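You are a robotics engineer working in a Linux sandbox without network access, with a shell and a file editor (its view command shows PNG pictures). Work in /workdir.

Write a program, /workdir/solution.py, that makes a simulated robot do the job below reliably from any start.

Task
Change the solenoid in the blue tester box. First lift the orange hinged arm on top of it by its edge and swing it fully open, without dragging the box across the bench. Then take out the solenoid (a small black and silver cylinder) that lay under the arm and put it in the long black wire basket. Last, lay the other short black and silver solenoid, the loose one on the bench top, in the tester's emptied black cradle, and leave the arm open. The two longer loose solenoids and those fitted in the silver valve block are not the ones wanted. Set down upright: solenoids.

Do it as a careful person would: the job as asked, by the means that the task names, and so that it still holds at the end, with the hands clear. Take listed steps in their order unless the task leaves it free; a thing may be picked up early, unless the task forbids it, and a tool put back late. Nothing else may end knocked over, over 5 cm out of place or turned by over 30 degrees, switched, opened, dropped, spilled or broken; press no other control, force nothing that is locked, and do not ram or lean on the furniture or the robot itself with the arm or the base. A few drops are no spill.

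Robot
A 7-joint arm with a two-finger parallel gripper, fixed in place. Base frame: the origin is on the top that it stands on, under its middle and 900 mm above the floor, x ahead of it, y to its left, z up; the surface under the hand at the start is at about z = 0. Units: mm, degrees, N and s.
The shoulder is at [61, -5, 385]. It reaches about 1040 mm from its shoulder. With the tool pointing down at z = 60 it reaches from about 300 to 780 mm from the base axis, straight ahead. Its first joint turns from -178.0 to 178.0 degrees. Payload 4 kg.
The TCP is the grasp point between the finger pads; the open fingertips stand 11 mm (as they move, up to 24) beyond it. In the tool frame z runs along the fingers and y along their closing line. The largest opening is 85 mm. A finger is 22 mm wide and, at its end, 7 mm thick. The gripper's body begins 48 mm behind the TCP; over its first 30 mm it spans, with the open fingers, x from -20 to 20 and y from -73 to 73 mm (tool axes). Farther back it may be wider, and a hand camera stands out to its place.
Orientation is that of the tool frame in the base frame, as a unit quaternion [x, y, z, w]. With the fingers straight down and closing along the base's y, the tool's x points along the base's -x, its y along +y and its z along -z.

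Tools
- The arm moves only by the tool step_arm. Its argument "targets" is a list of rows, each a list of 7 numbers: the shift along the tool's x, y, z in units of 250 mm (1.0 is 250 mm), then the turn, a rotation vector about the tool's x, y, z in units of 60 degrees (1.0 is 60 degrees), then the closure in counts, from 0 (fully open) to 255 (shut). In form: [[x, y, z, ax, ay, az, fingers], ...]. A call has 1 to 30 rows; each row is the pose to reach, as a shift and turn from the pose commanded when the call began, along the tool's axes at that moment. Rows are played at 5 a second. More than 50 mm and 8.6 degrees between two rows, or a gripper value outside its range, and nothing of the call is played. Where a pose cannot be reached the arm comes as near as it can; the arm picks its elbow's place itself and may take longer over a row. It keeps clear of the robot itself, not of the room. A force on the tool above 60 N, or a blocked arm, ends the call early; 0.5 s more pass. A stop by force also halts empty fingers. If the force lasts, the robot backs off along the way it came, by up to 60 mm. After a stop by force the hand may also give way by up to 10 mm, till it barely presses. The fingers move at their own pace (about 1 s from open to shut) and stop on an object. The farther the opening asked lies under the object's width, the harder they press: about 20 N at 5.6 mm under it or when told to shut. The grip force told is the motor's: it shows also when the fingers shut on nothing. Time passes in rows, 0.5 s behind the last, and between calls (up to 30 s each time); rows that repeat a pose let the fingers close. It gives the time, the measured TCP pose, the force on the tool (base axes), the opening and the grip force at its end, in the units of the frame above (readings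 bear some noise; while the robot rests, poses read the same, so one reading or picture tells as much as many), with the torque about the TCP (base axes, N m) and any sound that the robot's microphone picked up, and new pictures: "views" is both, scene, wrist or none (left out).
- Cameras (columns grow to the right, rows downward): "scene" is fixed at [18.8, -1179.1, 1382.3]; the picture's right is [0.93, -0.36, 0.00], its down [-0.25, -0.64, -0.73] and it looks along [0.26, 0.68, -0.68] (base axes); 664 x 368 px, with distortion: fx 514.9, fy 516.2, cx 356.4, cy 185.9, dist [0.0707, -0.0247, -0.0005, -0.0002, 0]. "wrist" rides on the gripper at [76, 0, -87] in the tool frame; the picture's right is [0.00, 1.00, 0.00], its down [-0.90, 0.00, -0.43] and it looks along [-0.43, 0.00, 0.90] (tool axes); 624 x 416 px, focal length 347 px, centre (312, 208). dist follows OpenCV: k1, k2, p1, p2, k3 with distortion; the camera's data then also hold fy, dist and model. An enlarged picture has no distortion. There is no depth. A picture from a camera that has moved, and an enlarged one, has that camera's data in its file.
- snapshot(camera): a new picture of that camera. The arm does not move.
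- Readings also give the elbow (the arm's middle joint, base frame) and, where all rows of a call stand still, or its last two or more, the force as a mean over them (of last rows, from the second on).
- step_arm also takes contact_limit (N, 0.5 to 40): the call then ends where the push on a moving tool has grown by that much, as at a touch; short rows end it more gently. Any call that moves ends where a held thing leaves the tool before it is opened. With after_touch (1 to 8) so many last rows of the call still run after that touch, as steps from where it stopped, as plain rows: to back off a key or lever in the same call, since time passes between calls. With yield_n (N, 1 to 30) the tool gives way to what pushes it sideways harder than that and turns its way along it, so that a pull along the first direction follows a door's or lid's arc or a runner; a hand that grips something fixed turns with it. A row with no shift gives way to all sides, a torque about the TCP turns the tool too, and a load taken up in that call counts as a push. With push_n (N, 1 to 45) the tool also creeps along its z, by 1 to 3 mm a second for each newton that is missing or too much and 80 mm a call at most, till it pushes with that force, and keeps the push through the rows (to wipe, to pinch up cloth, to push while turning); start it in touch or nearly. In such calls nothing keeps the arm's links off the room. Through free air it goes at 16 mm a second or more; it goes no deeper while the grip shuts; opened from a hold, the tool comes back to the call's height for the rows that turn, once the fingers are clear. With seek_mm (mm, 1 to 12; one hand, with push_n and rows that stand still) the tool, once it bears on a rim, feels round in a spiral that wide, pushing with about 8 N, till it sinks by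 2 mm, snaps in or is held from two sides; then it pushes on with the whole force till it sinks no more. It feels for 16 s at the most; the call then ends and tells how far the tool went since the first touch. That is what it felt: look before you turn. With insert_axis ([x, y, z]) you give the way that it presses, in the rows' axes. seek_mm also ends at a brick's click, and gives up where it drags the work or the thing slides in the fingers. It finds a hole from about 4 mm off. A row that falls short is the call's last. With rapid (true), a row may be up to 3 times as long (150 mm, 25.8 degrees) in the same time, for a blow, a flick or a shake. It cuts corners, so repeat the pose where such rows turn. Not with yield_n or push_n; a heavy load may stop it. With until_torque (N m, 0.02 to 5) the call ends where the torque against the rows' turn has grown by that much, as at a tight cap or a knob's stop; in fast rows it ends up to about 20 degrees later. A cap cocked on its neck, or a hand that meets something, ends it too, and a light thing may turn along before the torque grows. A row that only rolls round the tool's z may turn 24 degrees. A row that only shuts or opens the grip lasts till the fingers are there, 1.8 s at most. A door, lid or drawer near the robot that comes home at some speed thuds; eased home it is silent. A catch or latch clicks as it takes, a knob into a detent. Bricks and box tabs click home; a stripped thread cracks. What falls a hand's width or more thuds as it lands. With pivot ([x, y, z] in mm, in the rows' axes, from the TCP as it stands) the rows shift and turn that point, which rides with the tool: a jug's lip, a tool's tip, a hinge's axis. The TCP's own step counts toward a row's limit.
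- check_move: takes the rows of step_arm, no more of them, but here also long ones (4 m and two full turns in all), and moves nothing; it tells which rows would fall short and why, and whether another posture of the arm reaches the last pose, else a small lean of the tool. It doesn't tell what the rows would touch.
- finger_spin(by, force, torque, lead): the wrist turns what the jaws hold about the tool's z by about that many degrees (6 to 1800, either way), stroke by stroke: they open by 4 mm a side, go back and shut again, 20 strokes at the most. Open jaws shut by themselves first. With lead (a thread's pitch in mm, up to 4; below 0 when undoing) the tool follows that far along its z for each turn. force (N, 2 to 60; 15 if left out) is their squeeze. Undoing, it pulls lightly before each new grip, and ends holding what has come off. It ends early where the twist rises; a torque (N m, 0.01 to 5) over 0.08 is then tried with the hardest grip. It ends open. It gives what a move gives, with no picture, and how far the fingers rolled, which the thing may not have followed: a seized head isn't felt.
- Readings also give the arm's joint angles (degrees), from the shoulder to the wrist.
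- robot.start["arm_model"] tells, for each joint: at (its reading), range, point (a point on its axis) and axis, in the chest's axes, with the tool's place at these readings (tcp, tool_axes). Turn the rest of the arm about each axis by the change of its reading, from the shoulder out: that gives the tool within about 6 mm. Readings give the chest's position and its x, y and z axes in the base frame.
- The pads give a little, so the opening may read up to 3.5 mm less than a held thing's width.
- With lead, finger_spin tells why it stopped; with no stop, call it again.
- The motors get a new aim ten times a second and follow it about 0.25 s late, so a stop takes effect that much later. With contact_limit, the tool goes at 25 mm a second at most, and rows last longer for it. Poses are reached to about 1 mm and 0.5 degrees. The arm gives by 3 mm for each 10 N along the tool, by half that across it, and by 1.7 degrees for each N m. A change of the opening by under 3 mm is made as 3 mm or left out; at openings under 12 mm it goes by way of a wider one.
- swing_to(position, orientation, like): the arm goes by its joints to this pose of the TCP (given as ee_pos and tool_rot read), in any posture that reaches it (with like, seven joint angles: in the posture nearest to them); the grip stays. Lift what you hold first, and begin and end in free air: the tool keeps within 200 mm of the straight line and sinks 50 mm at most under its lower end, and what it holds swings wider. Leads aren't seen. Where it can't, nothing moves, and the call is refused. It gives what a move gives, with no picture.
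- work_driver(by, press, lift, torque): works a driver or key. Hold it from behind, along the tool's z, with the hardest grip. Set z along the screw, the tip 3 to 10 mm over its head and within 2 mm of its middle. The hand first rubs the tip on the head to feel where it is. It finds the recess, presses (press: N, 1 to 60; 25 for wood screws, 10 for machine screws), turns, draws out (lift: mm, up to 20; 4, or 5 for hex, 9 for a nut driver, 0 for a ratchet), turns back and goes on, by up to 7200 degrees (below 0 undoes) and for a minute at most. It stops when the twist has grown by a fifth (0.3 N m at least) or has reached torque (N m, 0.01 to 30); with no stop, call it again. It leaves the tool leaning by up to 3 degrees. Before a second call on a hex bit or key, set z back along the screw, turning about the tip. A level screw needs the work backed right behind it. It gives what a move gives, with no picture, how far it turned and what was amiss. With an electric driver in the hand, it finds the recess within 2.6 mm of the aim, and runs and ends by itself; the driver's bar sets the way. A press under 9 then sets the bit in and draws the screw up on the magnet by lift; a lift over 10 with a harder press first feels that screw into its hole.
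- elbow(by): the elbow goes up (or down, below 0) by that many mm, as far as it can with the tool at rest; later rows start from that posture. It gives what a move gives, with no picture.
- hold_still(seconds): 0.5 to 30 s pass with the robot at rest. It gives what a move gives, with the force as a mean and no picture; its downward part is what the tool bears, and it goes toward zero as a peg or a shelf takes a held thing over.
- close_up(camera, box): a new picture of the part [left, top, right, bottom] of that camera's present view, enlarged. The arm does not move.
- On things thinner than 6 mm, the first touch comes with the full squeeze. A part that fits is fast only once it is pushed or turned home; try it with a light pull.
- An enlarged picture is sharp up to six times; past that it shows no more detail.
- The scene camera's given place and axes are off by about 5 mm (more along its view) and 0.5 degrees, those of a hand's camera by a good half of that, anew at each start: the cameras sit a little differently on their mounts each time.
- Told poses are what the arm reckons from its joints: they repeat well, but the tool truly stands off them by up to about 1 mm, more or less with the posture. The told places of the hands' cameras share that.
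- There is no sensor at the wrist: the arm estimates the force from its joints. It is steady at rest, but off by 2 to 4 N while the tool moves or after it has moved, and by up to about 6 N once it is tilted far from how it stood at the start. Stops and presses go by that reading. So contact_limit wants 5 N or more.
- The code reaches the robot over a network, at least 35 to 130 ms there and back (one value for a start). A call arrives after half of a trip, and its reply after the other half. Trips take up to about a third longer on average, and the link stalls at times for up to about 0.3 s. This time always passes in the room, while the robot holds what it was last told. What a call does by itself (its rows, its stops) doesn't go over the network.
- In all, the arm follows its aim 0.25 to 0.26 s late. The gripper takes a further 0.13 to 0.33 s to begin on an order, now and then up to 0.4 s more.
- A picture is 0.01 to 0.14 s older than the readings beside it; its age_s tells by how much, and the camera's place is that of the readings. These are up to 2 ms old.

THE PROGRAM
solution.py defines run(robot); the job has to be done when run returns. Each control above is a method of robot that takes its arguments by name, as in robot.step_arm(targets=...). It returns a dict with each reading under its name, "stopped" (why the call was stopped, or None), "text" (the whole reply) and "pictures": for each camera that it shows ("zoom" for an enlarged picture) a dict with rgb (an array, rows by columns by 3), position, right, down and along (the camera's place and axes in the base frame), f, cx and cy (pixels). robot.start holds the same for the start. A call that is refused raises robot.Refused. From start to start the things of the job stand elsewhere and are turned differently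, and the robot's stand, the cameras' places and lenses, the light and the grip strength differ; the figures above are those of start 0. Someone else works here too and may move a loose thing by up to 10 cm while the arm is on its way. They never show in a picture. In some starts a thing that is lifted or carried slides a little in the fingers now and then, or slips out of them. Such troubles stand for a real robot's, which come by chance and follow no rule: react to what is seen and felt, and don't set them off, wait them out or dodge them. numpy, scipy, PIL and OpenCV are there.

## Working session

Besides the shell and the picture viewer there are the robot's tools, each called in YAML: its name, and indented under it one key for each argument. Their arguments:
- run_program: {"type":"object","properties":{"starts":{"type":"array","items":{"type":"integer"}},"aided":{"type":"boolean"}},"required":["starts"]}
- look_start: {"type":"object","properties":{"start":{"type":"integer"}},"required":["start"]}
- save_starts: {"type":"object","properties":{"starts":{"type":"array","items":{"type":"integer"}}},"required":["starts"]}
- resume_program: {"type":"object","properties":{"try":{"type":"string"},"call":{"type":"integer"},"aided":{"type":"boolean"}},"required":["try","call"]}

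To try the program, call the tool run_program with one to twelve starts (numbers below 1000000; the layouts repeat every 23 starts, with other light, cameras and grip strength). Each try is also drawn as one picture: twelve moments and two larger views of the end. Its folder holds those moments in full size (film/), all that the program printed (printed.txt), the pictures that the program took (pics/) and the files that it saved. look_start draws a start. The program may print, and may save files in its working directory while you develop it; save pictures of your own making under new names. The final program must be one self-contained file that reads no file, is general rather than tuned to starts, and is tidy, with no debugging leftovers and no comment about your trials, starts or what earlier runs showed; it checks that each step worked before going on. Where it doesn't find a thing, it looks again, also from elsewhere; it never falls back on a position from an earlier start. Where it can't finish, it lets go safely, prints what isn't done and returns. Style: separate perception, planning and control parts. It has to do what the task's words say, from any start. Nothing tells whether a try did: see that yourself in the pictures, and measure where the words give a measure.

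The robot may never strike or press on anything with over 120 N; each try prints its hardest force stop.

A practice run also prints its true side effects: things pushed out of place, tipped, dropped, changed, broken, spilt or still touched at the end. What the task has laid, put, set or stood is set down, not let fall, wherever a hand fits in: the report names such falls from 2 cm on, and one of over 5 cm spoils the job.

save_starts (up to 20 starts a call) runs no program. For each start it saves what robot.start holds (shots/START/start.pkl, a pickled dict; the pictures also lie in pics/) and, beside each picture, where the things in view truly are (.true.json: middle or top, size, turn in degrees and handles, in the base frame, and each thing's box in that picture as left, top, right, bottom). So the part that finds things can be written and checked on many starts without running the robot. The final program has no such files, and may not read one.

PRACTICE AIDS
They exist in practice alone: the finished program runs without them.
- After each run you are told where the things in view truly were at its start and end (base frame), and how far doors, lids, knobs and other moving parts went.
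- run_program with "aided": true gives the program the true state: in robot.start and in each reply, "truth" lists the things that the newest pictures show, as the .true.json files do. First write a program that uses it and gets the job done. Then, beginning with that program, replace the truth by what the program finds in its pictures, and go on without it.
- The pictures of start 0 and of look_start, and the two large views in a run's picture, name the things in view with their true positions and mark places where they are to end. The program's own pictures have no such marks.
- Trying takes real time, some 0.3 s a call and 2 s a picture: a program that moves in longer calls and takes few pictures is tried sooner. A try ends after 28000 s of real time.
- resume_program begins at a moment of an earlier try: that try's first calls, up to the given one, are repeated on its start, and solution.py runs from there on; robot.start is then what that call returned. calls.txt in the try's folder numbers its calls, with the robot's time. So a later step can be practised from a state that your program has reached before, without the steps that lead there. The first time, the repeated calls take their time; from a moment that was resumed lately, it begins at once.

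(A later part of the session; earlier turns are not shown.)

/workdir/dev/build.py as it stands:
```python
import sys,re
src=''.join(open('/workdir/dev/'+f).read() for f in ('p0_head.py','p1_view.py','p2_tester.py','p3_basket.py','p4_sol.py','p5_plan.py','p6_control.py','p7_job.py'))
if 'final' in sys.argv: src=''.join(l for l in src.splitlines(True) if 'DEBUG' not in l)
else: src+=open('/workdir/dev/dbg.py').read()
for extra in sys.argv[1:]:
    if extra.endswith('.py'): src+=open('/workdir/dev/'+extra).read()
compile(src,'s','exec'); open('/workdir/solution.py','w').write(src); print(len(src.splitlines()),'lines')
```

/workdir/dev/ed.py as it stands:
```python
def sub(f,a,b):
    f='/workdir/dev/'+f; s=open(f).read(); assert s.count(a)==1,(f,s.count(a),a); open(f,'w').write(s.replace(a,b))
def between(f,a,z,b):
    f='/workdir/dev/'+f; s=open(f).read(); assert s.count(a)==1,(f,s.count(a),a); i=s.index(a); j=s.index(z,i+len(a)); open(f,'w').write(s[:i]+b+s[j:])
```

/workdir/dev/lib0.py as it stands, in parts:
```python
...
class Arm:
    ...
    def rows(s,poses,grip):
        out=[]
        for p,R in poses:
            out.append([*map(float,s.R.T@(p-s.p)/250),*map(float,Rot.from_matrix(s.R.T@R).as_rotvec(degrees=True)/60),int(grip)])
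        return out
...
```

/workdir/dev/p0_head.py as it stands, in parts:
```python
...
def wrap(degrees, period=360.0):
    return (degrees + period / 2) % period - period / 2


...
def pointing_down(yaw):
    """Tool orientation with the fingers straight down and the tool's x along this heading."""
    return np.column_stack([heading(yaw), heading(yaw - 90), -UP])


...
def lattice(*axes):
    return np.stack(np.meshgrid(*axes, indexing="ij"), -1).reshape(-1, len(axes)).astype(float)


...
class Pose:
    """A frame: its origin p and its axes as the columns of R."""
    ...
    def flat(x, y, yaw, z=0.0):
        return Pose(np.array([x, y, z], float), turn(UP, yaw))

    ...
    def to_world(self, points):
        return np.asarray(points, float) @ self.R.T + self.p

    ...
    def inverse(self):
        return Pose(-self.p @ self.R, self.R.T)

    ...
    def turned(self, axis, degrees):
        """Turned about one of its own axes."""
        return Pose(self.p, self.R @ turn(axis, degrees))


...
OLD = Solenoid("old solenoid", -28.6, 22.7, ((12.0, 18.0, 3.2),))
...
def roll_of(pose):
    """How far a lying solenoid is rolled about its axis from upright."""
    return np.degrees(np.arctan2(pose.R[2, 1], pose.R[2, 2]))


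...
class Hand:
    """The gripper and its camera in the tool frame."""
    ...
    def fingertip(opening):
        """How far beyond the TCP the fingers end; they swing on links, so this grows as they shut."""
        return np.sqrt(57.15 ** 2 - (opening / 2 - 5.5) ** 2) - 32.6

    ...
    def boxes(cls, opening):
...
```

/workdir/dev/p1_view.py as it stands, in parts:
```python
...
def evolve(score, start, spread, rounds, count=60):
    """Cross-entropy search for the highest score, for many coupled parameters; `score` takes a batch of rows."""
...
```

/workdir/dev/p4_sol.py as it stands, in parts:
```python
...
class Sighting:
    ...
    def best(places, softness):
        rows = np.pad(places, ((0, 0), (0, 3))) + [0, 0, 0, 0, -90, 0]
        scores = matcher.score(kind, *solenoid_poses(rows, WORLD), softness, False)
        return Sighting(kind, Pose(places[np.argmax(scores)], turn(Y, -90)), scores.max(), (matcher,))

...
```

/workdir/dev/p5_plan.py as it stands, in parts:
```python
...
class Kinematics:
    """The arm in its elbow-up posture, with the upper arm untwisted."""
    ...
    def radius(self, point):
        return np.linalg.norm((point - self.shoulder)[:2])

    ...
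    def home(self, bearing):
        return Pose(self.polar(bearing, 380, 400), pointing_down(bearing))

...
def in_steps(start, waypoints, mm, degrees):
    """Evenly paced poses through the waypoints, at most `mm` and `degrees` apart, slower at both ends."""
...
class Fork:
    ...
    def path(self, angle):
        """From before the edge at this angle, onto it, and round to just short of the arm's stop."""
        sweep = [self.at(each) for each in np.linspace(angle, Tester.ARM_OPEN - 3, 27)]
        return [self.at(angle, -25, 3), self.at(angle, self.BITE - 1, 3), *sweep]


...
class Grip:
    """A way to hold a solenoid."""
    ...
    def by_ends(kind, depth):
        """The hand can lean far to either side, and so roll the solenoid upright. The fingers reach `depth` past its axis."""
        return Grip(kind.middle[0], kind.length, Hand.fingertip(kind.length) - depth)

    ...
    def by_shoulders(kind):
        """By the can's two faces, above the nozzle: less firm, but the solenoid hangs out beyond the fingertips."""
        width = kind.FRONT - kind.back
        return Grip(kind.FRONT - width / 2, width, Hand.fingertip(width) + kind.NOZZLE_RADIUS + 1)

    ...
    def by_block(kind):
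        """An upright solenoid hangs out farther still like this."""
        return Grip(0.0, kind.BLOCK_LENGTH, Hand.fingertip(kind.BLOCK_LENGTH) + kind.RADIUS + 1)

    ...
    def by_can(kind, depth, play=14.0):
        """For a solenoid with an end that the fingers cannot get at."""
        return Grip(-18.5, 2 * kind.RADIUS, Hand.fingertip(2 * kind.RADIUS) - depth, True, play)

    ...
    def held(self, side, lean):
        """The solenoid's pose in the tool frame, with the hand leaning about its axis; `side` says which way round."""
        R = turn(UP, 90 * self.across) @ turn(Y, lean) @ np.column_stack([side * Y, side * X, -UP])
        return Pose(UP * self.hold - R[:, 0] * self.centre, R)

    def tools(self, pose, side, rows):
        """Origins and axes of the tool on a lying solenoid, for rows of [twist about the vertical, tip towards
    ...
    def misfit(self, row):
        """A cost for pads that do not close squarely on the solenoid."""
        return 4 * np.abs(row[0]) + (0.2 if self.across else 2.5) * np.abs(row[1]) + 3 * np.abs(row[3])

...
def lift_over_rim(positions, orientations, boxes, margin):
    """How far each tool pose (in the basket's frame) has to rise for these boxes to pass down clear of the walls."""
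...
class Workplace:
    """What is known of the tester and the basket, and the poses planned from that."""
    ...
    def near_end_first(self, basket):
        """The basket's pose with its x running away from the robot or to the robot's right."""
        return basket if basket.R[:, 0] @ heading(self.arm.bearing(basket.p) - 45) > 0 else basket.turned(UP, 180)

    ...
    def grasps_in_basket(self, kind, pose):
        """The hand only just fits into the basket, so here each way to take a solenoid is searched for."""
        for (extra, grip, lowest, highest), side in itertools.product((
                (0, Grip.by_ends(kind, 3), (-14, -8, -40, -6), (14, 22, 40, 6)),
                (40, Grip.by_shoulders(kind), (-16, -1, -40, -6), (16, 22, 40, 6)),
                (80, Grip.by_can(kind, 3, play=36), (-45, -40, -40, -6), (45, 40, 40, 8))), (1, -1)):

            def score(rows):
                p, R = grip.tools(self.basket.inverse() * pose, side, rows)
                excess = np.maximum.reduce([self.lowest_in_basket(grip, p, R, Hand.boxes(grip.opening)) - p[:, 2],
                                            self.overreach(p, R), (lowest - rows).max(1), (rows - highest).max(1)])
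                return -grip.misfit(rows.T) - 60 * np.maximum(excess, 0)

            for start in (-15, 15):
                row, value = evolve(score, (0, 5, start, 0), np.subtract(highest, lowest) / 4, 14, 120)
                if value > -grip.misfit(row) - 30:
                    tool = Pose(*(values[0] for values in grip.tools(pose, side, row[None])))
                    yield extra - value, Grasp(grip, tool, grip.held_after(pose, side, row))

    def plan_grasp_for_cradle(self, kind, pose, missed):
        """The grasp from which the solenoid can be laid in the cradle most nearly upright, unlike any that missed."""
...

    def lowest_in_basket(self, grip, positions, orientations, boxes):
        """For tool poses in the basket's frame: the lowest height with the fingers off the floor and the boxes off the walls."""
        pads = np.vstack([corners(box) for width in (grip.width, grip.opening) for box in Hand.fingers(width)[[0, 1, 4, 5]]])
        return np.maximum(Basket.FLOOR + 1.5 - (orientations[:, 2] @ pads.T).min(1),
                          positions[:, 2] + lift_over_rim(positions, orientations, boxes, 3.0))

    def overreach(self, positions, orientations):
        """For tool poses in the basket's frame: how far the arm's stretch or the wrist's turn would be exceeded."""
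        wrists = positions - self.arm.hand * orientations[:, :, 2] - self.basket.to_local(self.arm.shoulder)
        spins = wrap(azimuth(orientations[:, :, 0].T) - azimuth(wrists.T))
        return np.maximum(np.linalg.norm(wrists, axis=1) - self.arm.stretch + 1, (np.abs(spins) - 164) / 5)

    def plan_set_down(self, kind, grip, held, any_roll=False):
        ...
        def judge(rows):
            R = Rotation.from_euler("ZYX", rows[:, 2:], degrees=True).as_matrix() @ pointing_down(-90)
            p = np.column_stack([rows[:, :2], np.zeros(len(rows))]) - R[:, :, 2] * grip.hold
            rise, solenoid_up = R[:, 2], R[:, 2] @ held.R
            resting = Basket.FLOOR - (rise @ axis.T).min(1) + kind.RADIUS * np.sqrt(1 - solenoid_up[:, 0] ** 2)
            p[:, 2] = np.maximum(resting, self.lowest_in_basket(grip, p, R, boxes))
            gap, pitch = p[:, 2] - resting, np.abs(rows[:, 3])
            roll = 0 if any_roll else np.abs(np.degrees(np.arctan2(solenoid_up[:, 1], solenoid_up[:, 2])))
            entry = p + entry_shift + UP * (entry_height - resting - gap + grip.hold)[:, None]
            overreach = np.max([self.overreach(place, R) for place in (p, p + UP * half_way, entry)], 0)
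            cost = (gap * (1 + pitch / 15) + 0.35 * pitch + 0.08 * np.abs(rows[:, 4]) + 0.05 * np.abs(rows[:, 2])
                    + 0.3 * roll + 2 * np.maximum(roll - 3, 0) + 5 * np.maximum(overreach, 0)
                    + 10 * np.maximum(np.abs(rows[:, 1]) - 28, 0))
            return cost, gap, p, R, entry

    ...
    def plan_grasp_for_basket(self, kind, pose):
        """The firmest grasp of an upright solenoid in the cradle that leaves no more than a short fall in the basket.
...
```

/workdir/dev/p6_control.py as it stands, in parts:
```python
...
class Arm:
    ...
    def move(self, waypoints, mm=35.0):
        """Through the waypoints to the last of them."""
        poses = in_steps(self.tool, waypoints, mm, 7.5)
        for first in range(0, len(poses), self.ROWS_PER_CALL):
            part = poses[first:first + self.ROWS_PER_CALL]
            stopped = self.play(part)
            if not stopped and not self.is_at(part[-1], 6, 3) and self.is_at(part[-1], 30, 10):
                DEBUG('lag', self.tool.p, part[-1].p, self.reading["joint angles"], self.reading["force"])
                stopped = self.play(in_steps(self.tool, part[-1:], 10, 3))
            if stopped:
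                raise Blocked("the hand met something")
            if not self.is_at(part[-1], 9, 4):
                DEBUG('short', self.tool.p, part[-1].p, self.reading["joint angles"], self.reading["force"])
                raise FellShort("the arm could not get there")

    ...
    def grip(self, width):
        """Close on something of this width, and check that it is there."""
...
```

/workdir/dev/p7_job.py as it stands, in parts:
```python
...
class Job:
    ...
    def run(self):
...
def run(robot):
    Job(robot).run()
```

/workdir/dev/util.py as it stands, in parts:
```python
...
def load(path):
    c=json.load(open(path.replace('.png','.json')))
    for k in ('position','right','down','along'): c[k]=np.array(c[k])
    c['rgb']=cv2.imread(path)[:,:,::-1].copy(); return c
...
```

View /workdir/runs/027_start145/film.png

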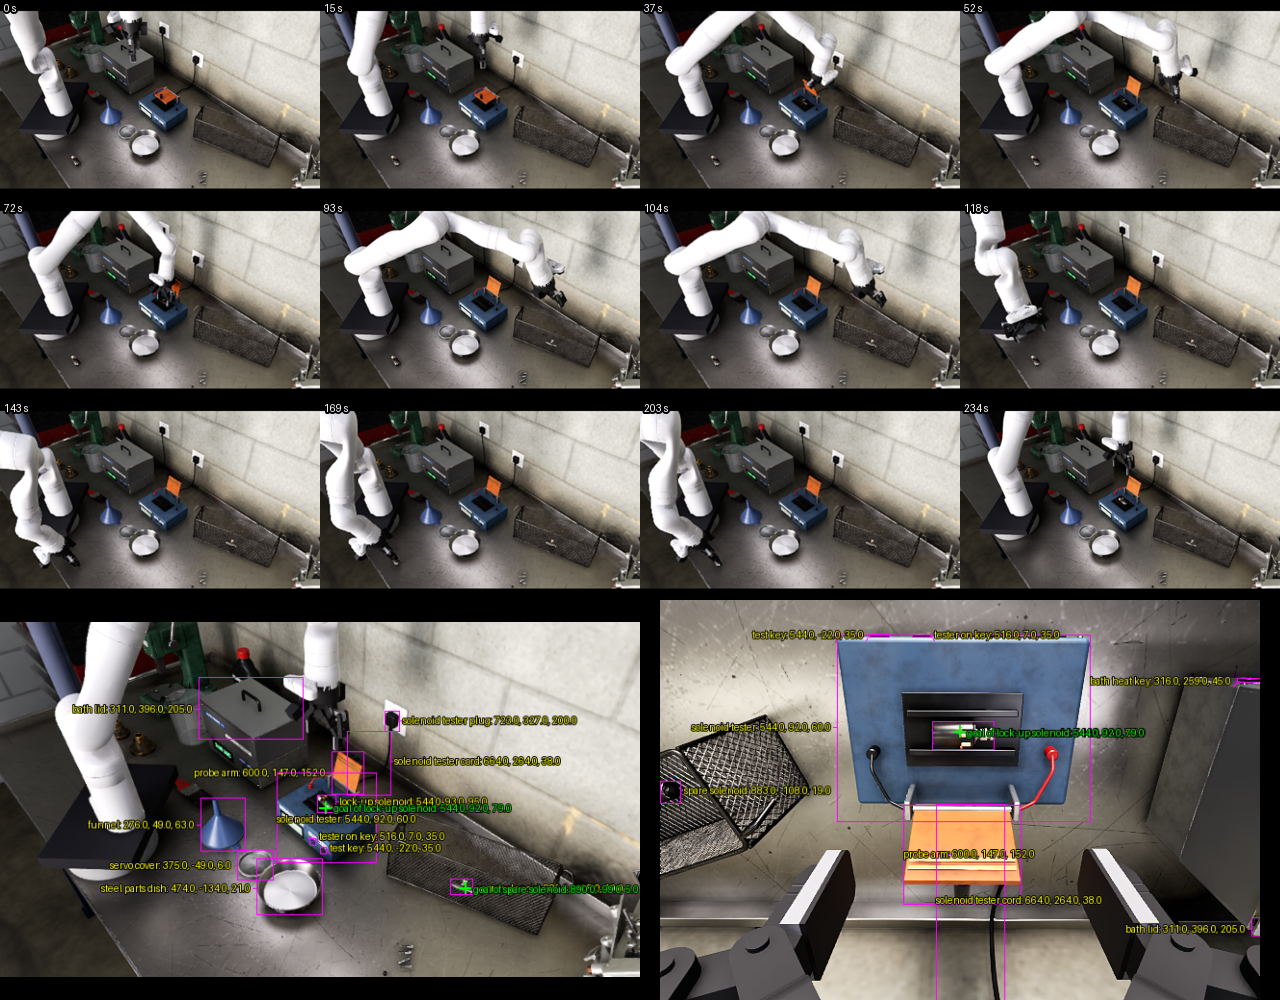

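```bash
cd /workdir/dev; cat > t53.py <<'E'
from lg import *
import multiprocessing as mp
def layout(s):
    for k in (s,s+23):
        try: t={x['name']:x for f in ('scene','wrist') for x in json.load(open(f'/workdir/shots/{k}/pics/000_{f}.true.json'))['things']}
        except FileNotFoundError: continue
        if 'mesh basket' in t:
            W=Workplace(Kinematics(pickle.load(open(f'/workdir/shots/{k}/start.pkl','rb')))); b=t['mesh basket']; T=t['solenoid tester']
            W.tester=Pose.flat(*T['centre'][:2],T['yaw']); W.basket=W.near_end_first(Pose.flat(*(b.get('top') or b['centre'])[:2],b['yaw'])); return W
def press(W,pose,margin=3.0):
    loc=W.basket.inverse()*pose; level=loc.turned(X,-roll_of(loc)); th=np.radians(np.clip(-roll_of(pose),-60,60)); way=-12*th
    end=lattice(np.linspace(-11,11,9),(-7,7),[Hand.fingertip(0)]); boxes=Hand.boxes(0); best=(-1e9,None)
    for side in (90,-90):
        def score(rows):
            R=Rotation.from_euler('ZYX',rows[:,:3],degrees=True).as_matrix()@pointing_down(side); ex=[]
            for share,off in ((0,-.5),(1,.5)):
                axis=level.to_world([-20,share*way,0]); p=axis+level.R[:,1]*(off*way+rows[:,3:])-R[:,:,2]*Hand.fingertip(0)
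                q=(p[:,None]+end@R.transpose(0,2,1)-axis)@level.R
                p[:,2]+=np.where(np.abs(q[...,1])<12,np.sqrt(np.maximum(144-q[...,1]**2,0))-q[...,2],-99).max(1)
                ex+=[lift_over_rim(p,R,boxes,margin),W.overreach(p,R)]
            ex=np.max(ex+[np.abs(rows[:,1])-40,np.abs(rows[:,2])-30,np.abs(rows[:,3])-4],0)
            return -np.maximum(ex,0)*10-0.02*np.abs(rows[:,1:3]).sum(1)
        for st in ((0,-10,-12,0),(0,-10,12,0)):
            row,v=evolve(score,st,(8,8,8,2),12,100)
            if v>best[0]: best=(v,side,row)
    return best
def one(a):
    s,seed=a; W=layout(s)
    if W is None: return None
    r=np.random.default_rng(seed+100*s); x,y=r.uniform(-140,10),r.uniform(-28,28); yaw=r.normal(0,18)+180*r.integers(2); roll=r.choice([30,30,30,60,60,110])*r.choice([-1,1])
    pose=W.basket*Pose.flat(x,y,yaw,16.3).turned(X,roll)
    g=W.plan_grasp_for_cradle(OLD,pose,[]) is not None
    return s,x,y,roll,g,press(W,pose)[0],press(W,pose,0.0)[0],W.arm.radius(pose.p)
if __name__=='__main__':
    with mp.Pool(2) as P: R=np.array([r for r in P.map(one,[(s,k) for s in range(23) for k in range(5)]) if r])
    pickle.dump(R,open('/tmp/t53.pkl','wb'))
    print(len(R),'grasp',R[:,4].mean().round(2),'press',(R[:,5]>-5).mean().round(2),'margin0',(R[:,6]>-5).mean().round(2),'either',((R[:,5]>-5)|(R[:,4]>0)).mean().round(2))
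    for lo,hi in ((600,760),(760,800),(800,840),(840,880),(880,1000)):
        m=(R[:,7]>=lo)&(R[:,7]<hi); print(lo,hi,m.sum(),R[m,4].mean().round(2),(R[m,5]>-5).mean().round(2),(R[m,6]>-5).mean().round(2))
    for ro in (30,60,110): m=np.abs(R[:,3])==ro; print(ro,m.sum(),R[m,4].mean().round(2),(R[m,5]>-5).mean().round(2),(R[m,6]>-5).mean().round(2))
E
export OMP_NUM_THREADS=1 OPENBLAS_NUM_THREADS=1; time python t53.py
```

```text
105 grasp 0.21 press 0.27 margin0 0.33 either 0.33
600 760 33 0.42 0.27 0.33
760 800 29 0.28 0.45 0.45
800 840 23 0.0 0.26 0.43
840 880 15 0.0 0.0 0.07
880 1000 5 0.0 0.0 0.0
30 56 0.23 0.38 0.45
60 30 0.17 0.2 0.27
110 19 0.21 0.05 0.11
real	3m37.083s
user	6m48.313s
sys	0m0.148s
```

```bash
cd /workdir/dev; cat > /tmp/e.py <<'E'
import sys; sys.path.insert(0,'/workdir/dev')
from ed import *
f='p6_control.py'
sub(f,'''        """Through the waypoints to the last of them."""
        poses = in_steps(self.tool, waypoints, mm, 7.5)
''','''        """Through the waypoints to the last of them, `mm` a row; gently while something is held."""
        poses = in_steps(self.tool, waypoints, *((mm, 7.5) if self.held_width is None else (min(mm, 16.0), 5.0)))
''')
E
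python /tmp/e.py; cat > t54.py <<'E'
from t53 import *
def block(W,pose,tipmax):
    kind=OLD; grip=Grip.by_block(kind); roll=roll_of(pose); lowest=np.array((-12,-1,max(roll-42,-40),-5)); highest=np.array((12,tipmax,min(roll+42,40),5))
    for side in (1,-1):
        def score(rows):
            p,R=grip.tools(W.basket.inverse()*pose,side,rows)
            excess=np.maximum.reduce([W.lowest_in_basket(grip,p,R,Hand.boxes(grip.opening))-p[:,2],W.overreach(p,R),(lowest-rows).max(1),(rows-highest).max(1)])
            return -grip.misfit(rows.T)-60*np.maximum(excess,0)
        for start in (-15,15):
            row,value=evolve(score,(0,5,start,0),np.subtract(highest,lowest)/4,14,120)
            if value>-grip.misfit(row)-30: return True
    return False
def one(s):
    W=layout(s)
    if W is None: return []
    T=W.tester; g=W.plan_grasp_for_basket(OLD,T*Pose.flat(8,0,0,91)); home=W.basket.inverse()*g.set_down.path[-1]*g.held; out=[]
    for k in range(4):
        r=np.random.default_rng(k+100*s); x,y=home.p[0]-15+r.normal(0,22),np.clip(home.p[1]+r.normal(0,10),-30,30); roll=30*r.choice([-1,1])
        pose=W.basket*Pose.flat(x,y,home.yaw+r.normal(0,10),16.3).turned(X,roll)
        out.append((s,W.plan_grasp_for_cradle(OLD,pose,[]) is not None,block(W,pose,14),press(W,pose)[0]>-5,wrap(home.yaw)))
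    return out
if __name__=='__main__':
    with mp.Pool(2) as P: R=np.array(sum(P.map(one,range(23)),[]))
    print(len(R),'grasp',R[:,1].mean().round(2),'block',R[:,2].mean().round(2),'press',R[:,3].mean().round(2),'g|b',R[:,1:3].max(1).mean().round(2),'g|p',R[:,[1,3]].max(1).mean().round(2),R[::4,4])
E
export OMP_NUM_THREADS=1 OPENBLAS_NUM_THREADS=1; time python t54.py
```

```text
84 grasp 0.24 block 0.45 press 0.18 g|b 0.45 g|p 0.31 [-0.3  0.3 -1.9 -1.4 -0.6  0.2 -2.1 -1.6 -1.3  0.5 -0.  -0.4 -0.4  0.5  0.3  0.1 -1.6 -5.8  6.6  2.4 -1.8]
real	2m45.101s
user	5m11.809s
sys	0m0.741s
```

```bash
cd /workdir/dev; cat > /tmp/e.py <<'E'
import sys; sys.path.insert(0,'/workdir/dev')
from ed import *
f='p5_plan.py'
sub(f,'''        for (extra, grip, lowest, highest), side in itertools.product((
                (0, Grip.by_ends(kind, 3), (-14, -8, -40, -6), (14, 22, 40, 6)),
                (40, Grip.by_shoulders(kind), (-16, -1, -40, -6), (16, 22, 40, 6)),
                (80, Grip.by_can(kind, 3, play=36), (-45, -40, -40, -6), (45, 40, 40, 8))), (1, -1)):

''','''        roll = roll_of(pose)
        ways = [(0, Grip.by_ends(kind, 3), (-14, -8, -40, -6), (14, 22, 40, 6)),
                (40, Grip.by_shoulders(kind), (-16, -1, -40, -6), (16, 22, 40, 6)),
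                (80, Grip.by_can(kind, 3, play=36), (-45, -40, -40, -6), (45, 40, 40, 8))]
        if abs(roll) < 70:
            ways.append((100, Grip.by_block(kind), (-12, -1, max(roll - 42, -40), -5), (12, 14, min(roll + 42, 40), 5)))
        for (extra, grip, lowest, highest), side in itertools.product(ways, (1, -1)):

''')
sub(f,'''self.lowest_in_basket(grip, p, R, Hand.boxes(grip.opening)) - p[:, 2],''','''self.lowest_in_basket(grip, p, R, Hand.boxes(grip.opening), 1.5) - p[:, 2],''')
sub(f,'''self.lowest_in_basket(grip, p, R, boxes))''','''self.lowest_in_basket(grip, p, R, boxes, 3.0))''')
sub(f,'''    def lowest_in_basket(self, grip, positions, orientations, boxes):''','''    def lowest_in_basket(self, grip, positions, orientations, boxes, margin):''')
sub(f,'''lift_over_rim(positions, orientations, boxes, 3.0))''','''lift_over_rim(positions, orientations, boxes, margin))''')
E
python /tmp/e.py; cat > roll30.py <<'E'

_g0=Workplace.plan_grasp_for_basket; _first=[1]
def _g(self,kind,pose):
    grasp=_g0(self,kind,pose)
    if _first:
        _first.pop(); side=1 if (pose.R[:,0]@self.tester.R[:,0])<0 else -1; lean=grasp.set_down.lean
        held=grasp.grip.held(side,lean-30 if lean>3 else lean+30); return replace(grasp,tool=pose*held.inverse(),held=held)
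    return grasp
Workplace.plan_grasp_for_basket=_g
_job0=_run
def _run(robot):
    job=Job(robot); job.steps=job.steps[:2]; job.run()
E
python build.py roll30.py
```

```text
2131 lines
```

run_program:
  starts: [2,4,5,9,10,12]
  aided: true

```text
start 2: the program ran to its end; ended at 213 s after 94 calls; force stops 0; side effects: none; picture: runs/028_start2/film.png
truly, at the start (base frame, mm): probe arm middle [526.0, 74.0, 115.0], turned to 0.1 degrees (shut -9.0, open 106.0); spare solenoid middle [515.0, 51.0, 94.0], turned -45.0 degrees; mesh basket top [920.0, -75.0, 5.0], turned -38.0 degrees; lock-up solenoid middle [302.0, -225.0, 16.0], turned 80.0 degrees; tester cradle top [509.0, 57.0, 79.0], turned -45.0 degrees; solenoid tester middle [509.0, 57.0, 60.0], turned -45.0 degrees; test key middle [509.0, -57.0, 35.0], slid to -0.0 (shut 0.0, open 2.0); tester on key middle [480.0, -29.0, 35.0], slid to -0.0 (shut 0.0, open 2.0); solenoid tester plug middle [688.0, 292.0, 200.0], turned -45.0 degrees; steel parts dish middle [438.0, -170.0, 21.0], turned -45.0 degrees; solenoid tester cord middle [628.0, 229.0, 38.0]; servo cover middle [339.0, -85.0, 6.0], turned -45.0 degrees; funnel middle [240.0, 14.0, 63.0], turned -45.0 degrees
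truly, at the end (base frame, mm): probe arm middle [564.0, 112.0, 152.0], turned to 106.0 degrees (shut -9.0, open 106.0); spare solenoid middle [857.0, -3.0, 19.0], turned -47.0 degrees; mesh basket top [920.0, -75.0, 5.0], turned -38.0 degrees; lock-up solenoid middle [302.0, -225.0, 16.0], turned 80.0 degrees; tester cradle top [509.0, 57.0, 79.0], turned -45.0 degrees; solenoid tester middle [509.0, 57.0, 60.0], turned -45.0 degrees; mesh basket middle [920.0, -75.0, 72.0], turned -38.0 degrees; valve body bolt middle [708.0, -300.0, 4.0], turned 175.0 degrees; valve body bolt middle [703.0, -314.0, 4.0], turned 178.0 degrees; filter cover middle [1201.0, -331.0, 263.0], turned -51.0 degrees; solenoid tester plug middle [688.0, 292.0, 200.0], turned -45.0 degrees; valve body bolt middle [700.0, -334.0, 4.0], turned -156.0 degrees; valve body bolt middle [701.0, -346.0, 4.0], turned 176.0 degrees; test key middle [509.0, -57.0, 35.0], slid to -0.0 (shut 0.0, open 2.0)
truly, parts that move: probe arm turns from -9 (shut) to 106 (open) degrees: 0.1 at the start, 0.1 to 106 on the way, 106 at the end; test key slides from 0 (shut) to 2 (open) mm: -0 at the start, -0 to -0 on the way, -0 at the end; tester on key slides from 0 (shut) to 2 (open) mm: -0 at the start, -0 to -0 on the way, -0 at the end; bath heat key slides from 0 (shut) to 2 (open) mm: -0 at the start, -0 to -0 on the way, -0 at the end; bath start key slides from 0 (shut) to 2 (open) mm: -0 at the start, -0 to -0 on the way, -0 at the end
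Done: the old solenoid is in the basket, the new one in the cradle, and the orange arm is open.

start 4: the program ran to its end; ended at 439 s after 250 calls; force stops 15, the hardest at 80 N; side effects: block wall is still touched; picture: runs/028_start4/film.png
truly, at the start (base frame, mm): probe arm middle [597.0, 74.0, 115.0], turned to 0.1 degrees (shut -9.0, open 106.0); spare solenoid middle [586.0, 51.0, 94.0], turned -45.0 degrees; mesh basket top [916.0, -106.0, 5.0], turned -30.0 degrees; lock-up solenoid middle [294.0, -270.0, 16.0], turned -81.0 degrees; tester cradle top [580.0, 57.0, 79.0], turned -45.0 degrees; solenoid tester middle [580.0, 57.0, 60.0], turned -45.0 degrees; tester on key middle [551.0, -29.0, 35.0], slid to -0.0 (shut 0.0, open 2.0); test key middle [579.0, -57.0, 35.0], slid to -0.0 (shut 0.0, open 2.0); steel parts dish middle [509.0, -170.0, 21.0], turned -45.0 degrees
truly, at the end (base frame, mm): probe arm middle [635.0, 112.0, 152.0], turned to 106.0 degrees (shut -9.0, open 106.0); spare solenoid middle [837.0, -44.0, 19.0], turned -32.0 degrees; mesh basket top [916.0, -106.0, 5.0], turned -30.0 degrees; lock-up solenoid middle [294.0, -270.0, 16.0], turned -81.0 degrees; tester cradle top [580.0, 57.0, 79.0], turned -45.0 degrees; solenoid tester middle [580.0, 57.0, 60.0], turned -45.0 degrees; ultrasonic bath plug middle [561.0, 490.0, 270.0], turned -43.0 degrees; ultrasonic bath cord middle [517.0, 474.0, 68.0]; bath lid middle [346.0, 361.0, 205.0], turned -45.0 degrees; solenoid tester plug middle [759.0, 292.0, 200.0], turned -45.0 degrees; ultrasonic bath middle [346.0, 361.0, 93.0], turned -45.0 degrees; lid middle [276.0, 629.0, 216.0], turned -45.0 degrees; solenoid tester cord middle [699.0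, 229.0, 38.0]; gearbox fluid bottle middle [276.0, 629.0, 112.0], turned -45.0 degrees
truly, parts that move: probe arm turns from -9 (shut) to 106 (open) degrees: 0.1 at the start, 0.1 to 106 on the way, 106 at the end; tester on key slides from 0 (shut) to 2 (open) mm: -0 at the start, -0 to -0 on the way, -0 at the end; test key slides from 0 (shut) to 2 (open) mm: -0 at the start, -0 to -0 on the way, -0 at the end; bath heat key slides from 0 (shut) to 2 (open) mm: -0 at the start, -0 to -0 on the way, -0 at the end; press lever turns from 0 (shut) to 126 (open) degrees: 0 at the start, 0 to 0.7 on the way, -0 at the end; press ram slides from 0 (shut) to 45 (open) mm: 0 at the start, 0 to 0.2 on the way, 0 at the end; slotted anvil turns from 0 (shut) to 360 (open) degrees: 0 at the start, 0 to 0 on the way, 0 at the end
Trying again: the hand met something.
Trying again: the hand met something.
Trying again: the hand met something.
Trying again: the hand met something.
Trying again: the hand met something.
Trying again: the hand met something.
Trying again: the hand met something.
Trying again: the hand met something.
Trying again: the hand met something.
Trying again: the hand met something.
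Trying again: the hand met something.
Trying again: the hand met something.
Trying again: the hand met something.
Trying again: the hand met something.
Trying again: the hand met something.
Stopped, because the hand met something.
Not done: put the old solenoid in the basket.

start 5: the program ran to its end; ended at 139 s after 68 calls; force stops 0; side effects: none; picture: runs/028_start5/film.png
truly, at the start (base frame, mm): probe arm middle [455.0, 215.0, 115.0], turned to 0.1 degrees (shut -9.0, open 106.0); spare solenoid middle [444.0, 192.0, 94.0], turned -45.0 degrees; mesh basket top [875.0, 51.0, 5.0], turned -42.0 degrees; lock-up solenoid middle [350.0, -166.0, 16.0], turned -55.0 degrees; tester cradle top [438.0, 198.0, 79.0], turned -45.0 degrees; solenoid tester middle [438.0, 198.0, 60.0], turned -45.0 degrees; steel parts dish middle [368.0, -28.0, 21.0], turned -45.0 degrees; test key middle [438.0, 84.0, 35.0], slid to -0.0 (shut 0.0, open 2.0); tester on key middle [410.0, 113.0, 35.0], slid to -0.0 (shut 0.0, open 2.0)
truly, at the end (base frame, mm): probe arm middle [494.0, 254.0, 152.0], turned to 106.0 degrees (shut -9.0, open 106.0); spare solenoid middle [798.0, 106.0, 19.0], turned -42.0 degrees; mesh basket top [875.0, 51.0, 5.0], turned -42.0 degrees; lock-up solenoid middle [350.0, -166.0, 16.0], turned -55.0 degrees; tester cradle top [438.0, 198.0, 79.0], turned -45.0 degrees; solenoid tester middle [438.0, 198.0, 60.0], turned -45.0 degrees; mesh basket middle [875.0, 51.0, 72.0], turned -42.0 degrees; filter cover middle [1130.0, -189.0, 263.0], turned -51.0 degrees; valve body bolt middle [637.0, -158.0, 4.0], turned 175.0 degrees; valve body bolt middle [632.0, -173.0, 4.0], turned 178.0 degrees; valve body bolt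 middle [629.0, -193.0, 4.0], turned -156.0 degrees; valve body bolt middle [631.0, -204.0, 4.0], turned 176.0 degrees
truly, parts that move: probe arm turns from -9 (shut) to 106 (open) degrees: 0.1 at the start, 0.1 to 106 on the way, 106 at the end; test key slides from 0 (shut) to 2 (open) mm: -0 at the start, -0 to -0 on the way, -0 at the end; tester on key slides from 0 (shut) to 2 (open) mm: -0 at the start, -0 to -0 on the way, -0 at the end; bath heat key slides from 0 (shut) to 2 (open) mm: -0 at the start, -0 to -0 on the way, -0 at the end; bath start key slides from 0 (shut) to 2 (open) mm: -0 at the start, -0 to -0 on the way, -0 at the end
Trying again: the fingers met something beside the old solenoid.
Done: the old solenoid is in the basket, the new one in the cradle, and the orange arm is open.

start 9: the program ran to its end; ended at 119 s after 58 calls; force stops 0; side effects: none; picture: runs/028_start9/film.png
truly, at the start (base frame, mm): probe arm middle [562.0, 109.0, 115.0], turned to 0.1 degrees (shut -9.0, open 106.0); spare solenoid middle [550.0, 86.0, 94.0], turned -45.0 degrees; mesh basket top [914.0, -107.0, 5.0], turned 147.0 degrees; lock-up solenoid middle [503.0, -326.0, 16.0], turned -50.0 degrees; tester cradle top [544.0, 92.0, 79.0], turned -45.0 degrees; solenoid tester middle [544.0, 92.0, 60.0], turned -45.0 degrees; bath lid middle [311.0, 396.0, 205.0], turned -45.0 degrees; ultrasonic bath plug middle [525.0, 525.0, 270.0], turned -45.0 degrees; bath heat key middle [316.0, 259.0, 45.0], slid to -0.0 (shut 0.0, open 2.0); solenoid tester plug middle [723.0, 327.0, 200.0], turned -45.0 degrees; bath start key middle [287.0, 287.0, 45.0], slid to -0.0 (shut 0.0, open 2.0)
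truly, at the end (base frame, mm): probe arm middle [600.0, 147.0, 152.0], turned to 106.0 degrees (shut -9.0, open 106.0); spare solenoid middle [848.0, -94.0, 19.0], turned -29.0 degrees; mesh basket top [914.0, -107.0, 5.0], turned 147.0 degrees; lock-up solenoid middle [503.0, -326.0, 16.0], turned -50.0 degrees; tester cradle top [544.0, 92.0, 79.0], turned -45.0 degrees; solenoid tester middle [544.0, 92.0, 60.0], turned -45.0 degrees; mesh basket middle [914.0, -107.0, 72.0], turned 147.0 degrees; valve body bolt middle [743.0, -264.0, 4.0], turned 175.0 degrees; valve body bolt middle [738.0, -279.0, 4.0], turned 178.0 degrees; valve body bolt middle [735.0, -299.0, 4.0], turned -156.0 degrees; valve body bolt middle [737.0, -311.0, 4.0], turned 176.0 degrees; filter cover middle [1236.0, -296.0, 263.0], turned -51.0 degrees; test key middle [544.0, -22.0, 35.0], slid to -0.0 (shut 0.0, open 2.0)
truly, parts that move: probe arm turns from -9 (shut) to 106 (open) degrees: 0.1 at the start, 0.1 to 106 on the way, 106 at the end; bath heat key slides from 0 (shut) to 2 (open) mm: -0 at the start, -0 to -0 on the way, -0 at the end; bath start key slides from 0 (shut) to 2 (open) mm: -0 at the start, -0 to -0 on the way, -0 at the end; tester on key slides from 0 (shut) to 2 (open) mm: -0 at the start, -0 to -0 on the way, -0 at the end; test key slides from 0 (shut) to 2 (open) mm: -0 at the start, -0 to -0 on the way, -0 at the end
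Done: the old solenoid is in the basket, the new one in the cradle, and the orange arm is open.

start 10: the program ran to its end; ended at 202 s after 100 calls; force stops 0; side effects: none; picture: runs/028_start10/film.png
truly, at the start (base frame, mm): probe arm middle [491.0, 109.0, 115.0], turned to 0.1 degrees (shut -9.0, open 106.0); spare solenoid middle [480.0, 86.0, 94.0], turned -45.0 degrees; lock-up solenoid middle [187.0, -361.0, 16.0], turned 38.0 degrees; tester cradle top [474.0, 92.0, 79.0], turned -45.0 degrees; solenoid tester middle [474.0, 92.0, 60.0], turned -45.0 degrees; test key middle [473.0, -22.0, 35.0], slid to -0.0 (shut 0.0, open 2.0); tester on key middle [445.0, 7.0, 35.0], slid to -0.0 (shut 0.0, open 2.0); steel parts dish middle [403.0, -134.0, 21.0], turned -45.0 degrees
truly, at the end (base frame, mm): probe arm middle [529.0, 147.0, 152.0], turned to 106.0 degrees (shut -9.0, open 106.0); spare solenoid middle [777.0, -26.0, 19.0], turned -50.0 degrees; mesh basket top [851.0, -83.0, 5.0], turned 130.0 degrees; lock-up solenoid middle [187.0, -361.0, 16.0], turned 38.0 degrees; tester cradle top [474.0, 92.0, 79.0], turned -45.0 degrees; solenoid tester middle [474.0, 92.0, 60.0], turned -45.0 degrees; mesh basket middle [851.0, -83.0, 72.0], turned 130.0 degrees; valve body bolt middle [673.0, -264.0, 4.0], turned 175.0 degrees; valve body bolt middle [667.0, -279.0, 4.0], turned 178.0 degrees; valve body bolt middle [664.0, -299.0, 4.0], turned -156.0 degrees; filter cover middle [1165.0, -295.0, 263.0], turned -51.0 degrees; test key middle [473.0, -22.0, 35.0], slid to -0.0 (shut 0.0, open 2.0)
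truly, parts that move: probe arm turns from -9 (shut) to 106 (open) degrees: 0.1 at the start, 0.1 to 106 on the way, 106 at the end; test key slides from 0 (shut) to 2 (open) mm: -0 at the start, -0 to -0 on the way, -0 at the end; tester on key slides from 0 (shut) to 2 (open) mm: -0 at the start, -0 to -0 on the way, -0 at the end
Trying again: the solenoid slipped out of the fingers.
Trying again: the solenoid slipped out of the fingers.
Trying again: the solenoid slipped out of the fingers.
The old solenoid fell into the basket; it lies upright there.
Done: the old solenoid is in the basket, the new one in the cradle, and the orange arm is open.

start 12: the program ran to its end; ended at 146 s after 66 calls; force stops 0; side effects: none; picture: runs/028_start12/film.png
truly, at the start (base frame, mm): probe arm middle [526.0, 74.0, 115.0], turned to 0.1 degrees (shut -9.0, open 106.0); spare solenoid middle [515.0, 51.0, 94.0], turned -45.0 degrees; mesh basket top [833.0, -171.0, 5.0], turned -59.0 degrees; lock-up solenoid middle [218.0, -186.0, 16.0], turned -138.0 degrees; tester cradle top [509.0, 57.0, 79.0], turned -45.0 degrees; solenoid tester middle [509.0, 57.0, 60.0], turned -45.0 degrees; tester on key middle [480.0, -29.0, 35.0], slid to -0.0 (shut 0.0, open 2.0); test key middle [509.0, -57.0, 35.0], slid to -0.0 (shut 0.0, open 2.0); steel parts dish middle [438.0, -170.0, 21.0], turned -45.0 degrees; servo cover middle [339.0, -85.0, 6.0], turned -45.0 degrees
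truly, at the end (base frame, mm): probe arm middle [564.0, 112.0, 152.0], turned to 106.0 degrees (shut -9.0, open 106.0); spare solenoid middle [772.0, -57.0, 15.0], turned -58.0 degrees; mesh basket top [833.0, -171.0, 5.0], turned -59.0 degrees; lock-up solenoid middle [218.0, -186.0, 16.0], turned -138.0 degrees; tester cradle top [509.0, 57.0, 79.0], turned -45.0 degrees; solenoid tester middle [509.0, 57.0, 60.0], turned -45.0 degrees; mesh basket middle [833.0, -171.0, 72.0], turned -59.0 degrees; valve body bolt middle [708.0, -300.0, 4.0], turned 175.0 degrees; valve body bolt middle [703.0, -314.0, 4.0], turned 178.0 degrees; valve body bolt middle [700.0, -334.0, 4.0], turned -156.0 degrees; valve body bolt middle [701.0, -346.0, 4.0], turned 176.0 degrees; spacer sleeve middle [659.0, -364.0, 4.0], turned -45.0 degrees; test key middle [509.0, -57.0, 35.0], slid to -0.0 (shut 0.0, open 2.0); filter cover middle [1201.0, -331.0, 263.0], turned -51.0 degrees; ring pliers middle [688.0, -483.0, 6.0], turned -45.0 degrees; tester on key middle [480.0, -29.0, 35.0], slid to -0.0 (shut 0.0, open 2.0)
truly, parts that move: probe arm turns from -9 (shut) to 106 (open) degrees: 0.1 at the start, 0.1 to 106 on the way, 106 at the end; tester on key slides from 0 (shut) to 2 (open) mm: -0 at the start, -0 to -0 on the way, -0 at the end; test key slides from 0 (shut) to 2 (open) mm: -0 at the start, -0 to -0 on the way, -0 at the end; bath heat key slides from 0 (shut) to 2 (open) mm: -0 at the start, -0 to -0 on the way, -0 at the end; bath start key slides from 0 (shut) to 2 (open) mm: -0 at the start, -0 to -0 on the way, -0 at the end
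Trying again: the solenoid slipped out of the fingers.
Trying again: the solenoid slipped out of the fingers.
Not done: turn the old solenoid upright (it lies in the basket where the hand cannot take it).
```

```bash
cd /workdir; ls runs | tail -20; cat runs/028_start4/printed.txt | head -50; grep -v -E '^  #|^fit|^kinds' runs/028_start4/debug.txt | head -120
```

```text
026_start8
026_start9
027_start140
027_start141
027_start142
027_start143
027_start144
027_start145
027_start146
027_start147
027_start148
027_start149
027_start150
027_start151
028_start10
028_start12
028_start2
028_start4
028_start5
028_start9
Trying again: the hand met something.
Trying again: the hand met something.
Trying again: the hand met something.
Trying again: the hand met something.
Trying again: the hand met something.
Trying again: the hand met something.
Trying again: the hand met something.
Trying again: the hand met something.
Trying again: the hand met something.
Trying again: the hand met something.
Trying again: the hand met something.
Trying again: the hand met something.
Trying again: the hand met something.
Trying again: the hand met something.
Trying again: the hand met something.
Stopped, because the hand met something.
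Not done: put the old solenoid in the basket.
   truth spare [586.0 51.0 94.0] -45.0 tilt 0 [79.0 110.0]
   truth lock- [294.0 -270.0 16.0] -81.0 tilt 0 [0.0 31.0]
tester [581.2 55.5] -44.9 [3.0 -1.1 1.3 -0.2 0.0 -0.0] 0.06
refit [0.1 -0.8] -0.00 0.38
arm -3.00 0.97
arm beside 2.00 0.94
refit [0.0 0.0] 0.00 0.80
arm 106.0 0.96
basket fit [916.5 -107.6 0.0] 149.6 1.10 0.63
set-down 51.3 [-77.9 -12.2 -2.0 -12.1 -0.1] 7.66 18.2
set-down 51.3 [-73.1 -12.6 -1.5 -13.5 -0.8] 3.66 11.8
set-down 10.0 [-98.8 18.8 -1.8 -3.8 12.6] 0.00 2.43
confirm [589.0 47.7 89.8] -45.1 -2.82 -0.02 51.3
  joint [588.5 47.7 91.4] -44.6 -0.54 0.03 48.2
grip 9.90 38.8
   truth spare [586.0 50.0 144.0] -45.0 tilt 0 [129.0 160.0]
   truth spare [806.0 -23.0 213.0] -33.0 tilt 28 [193.0 233.0]
   truth spare [820.0 -30.0 178.0] -31.0 tilt 30 [157.0 199.0]
rim -1.50 0.72 2.00 0.55
in hand [0.6 -0.3 -0.2] [-0.4 0.4 0.2] 36.9
   slid [0.6 -0.3 -0.3]
   truth spare [821.0 -33.0 178.0] -31.0 tilt 30 [157.0 198.0]
   truth spare [838.0 -43.0 83.0] -32.0 tilt 30 [63.0 104.0]
   truth spare [838.0 -44.0 21.0] -32.0 tilt 29 [0.0 41.0]
basket short 0.70 0.00 [1.8 2.1 -0.5]
   truth spare [837.0 -44.0 19.0] -32.0 tilt 30 [0.0 38.0]
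sides 2 [539.9 81.4 95.5] 135.5 -3.01 169.6 18.4
sides 2 [548.7 90.6 87.4] 136.1 -2.55 -150.8 20.2
lag [145.0 740.0 281.2] [135.7 739.9 278.9] [74.9 50.1 -17.5 59.7 15.9 46.9 -7.9] [11.3 -2.8 0.0]
stop stopped in row 2: the force on the tool passed its limit at  [140.4 742.5 283.4] [0.5 3.1 0.7]
SETBACK the hand met something
stop stopped in row 9: the force on the tool passed its limit at  [325.9 690.6 291.1] [0.4 -5.0 2.7]
SETBACK the hand met something
stop stopped in row 5: the force on the tool passed its limit at  [345.7 671.6 288.9] [-3.0 -4.6 2.1]
SETBACK the hand met something
stop stopped in row 4: the force on the tool passed its limit at  [369.1 651.5 287.4] [-1.3 -4.0 1.4]
SETBACK the hand met something
stop stopped in row 4: the force on the tool passed its limit at  [387.6 634.0 287.2] [-1.2 -6.2 3.4]
SETBACK the hand met something
stop stopped in row 4: the force on the tool passed its limit at  [409.0 615.0 284.9] [-3.0 -6.7 2.5]
SETBACK the hand met something
stop stopped in row 4: the force on the tool passed its limit at  [424.8 600.4 283.3] [-2.6 -4.8 1.2]
SETBACK the hand met something
stop stopped in row 5: the force on the tool passed its limit at  [452.6 574.6 281.8] [-3.4 -6.8 1.5]
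SETBACK the hand met something
stop stopped in row 4: the force on the tool passed its limit at  [471.3 557.4 279.6] [-4.7 -7.5 1.6]
SETBACK the hand met something
stop stopped in row 5: the force on the tool passed its limit at  [498.6 529.0 277.8] [-8.7 -12.9 3.4]
SETBACK the hand met something
stop stopped in row 4: the force on the tool passed its limit at  [505.2 519.5 279.1] [-3.1 0.6 -0.2]
SETBACK the hand met something
stop stopped in row 5: the force on the tool passed its limit at  [515.8 513.5 288.0] [-3.7 4.8 1.4]
SETBACK the hand met something
stop stopped in row 4: the force on the tool passed its limit at  [533.8 489.3 291.5] [-4.8 -29.4 11.2]
SETBACK the hand met something
stop stopped in row 5: the force on the tool passed its limit at  [554.4 475.2 286.9] [-9.0 -12.9 3.8]
SETBACK the hand met something
stop stopped in row 4: the force on the tool passed its limit at  [562.7 466.3 285.5] [-6.2 -5.7 3.4]
SETBACK the hand met something
lag [559.7 466.1 290.5] [562.7 466.3 300.0] [33.0 37.4 -14.9 88.1 20.2 21.5 10.7] [-7.4 -5.2 -4.6]
```

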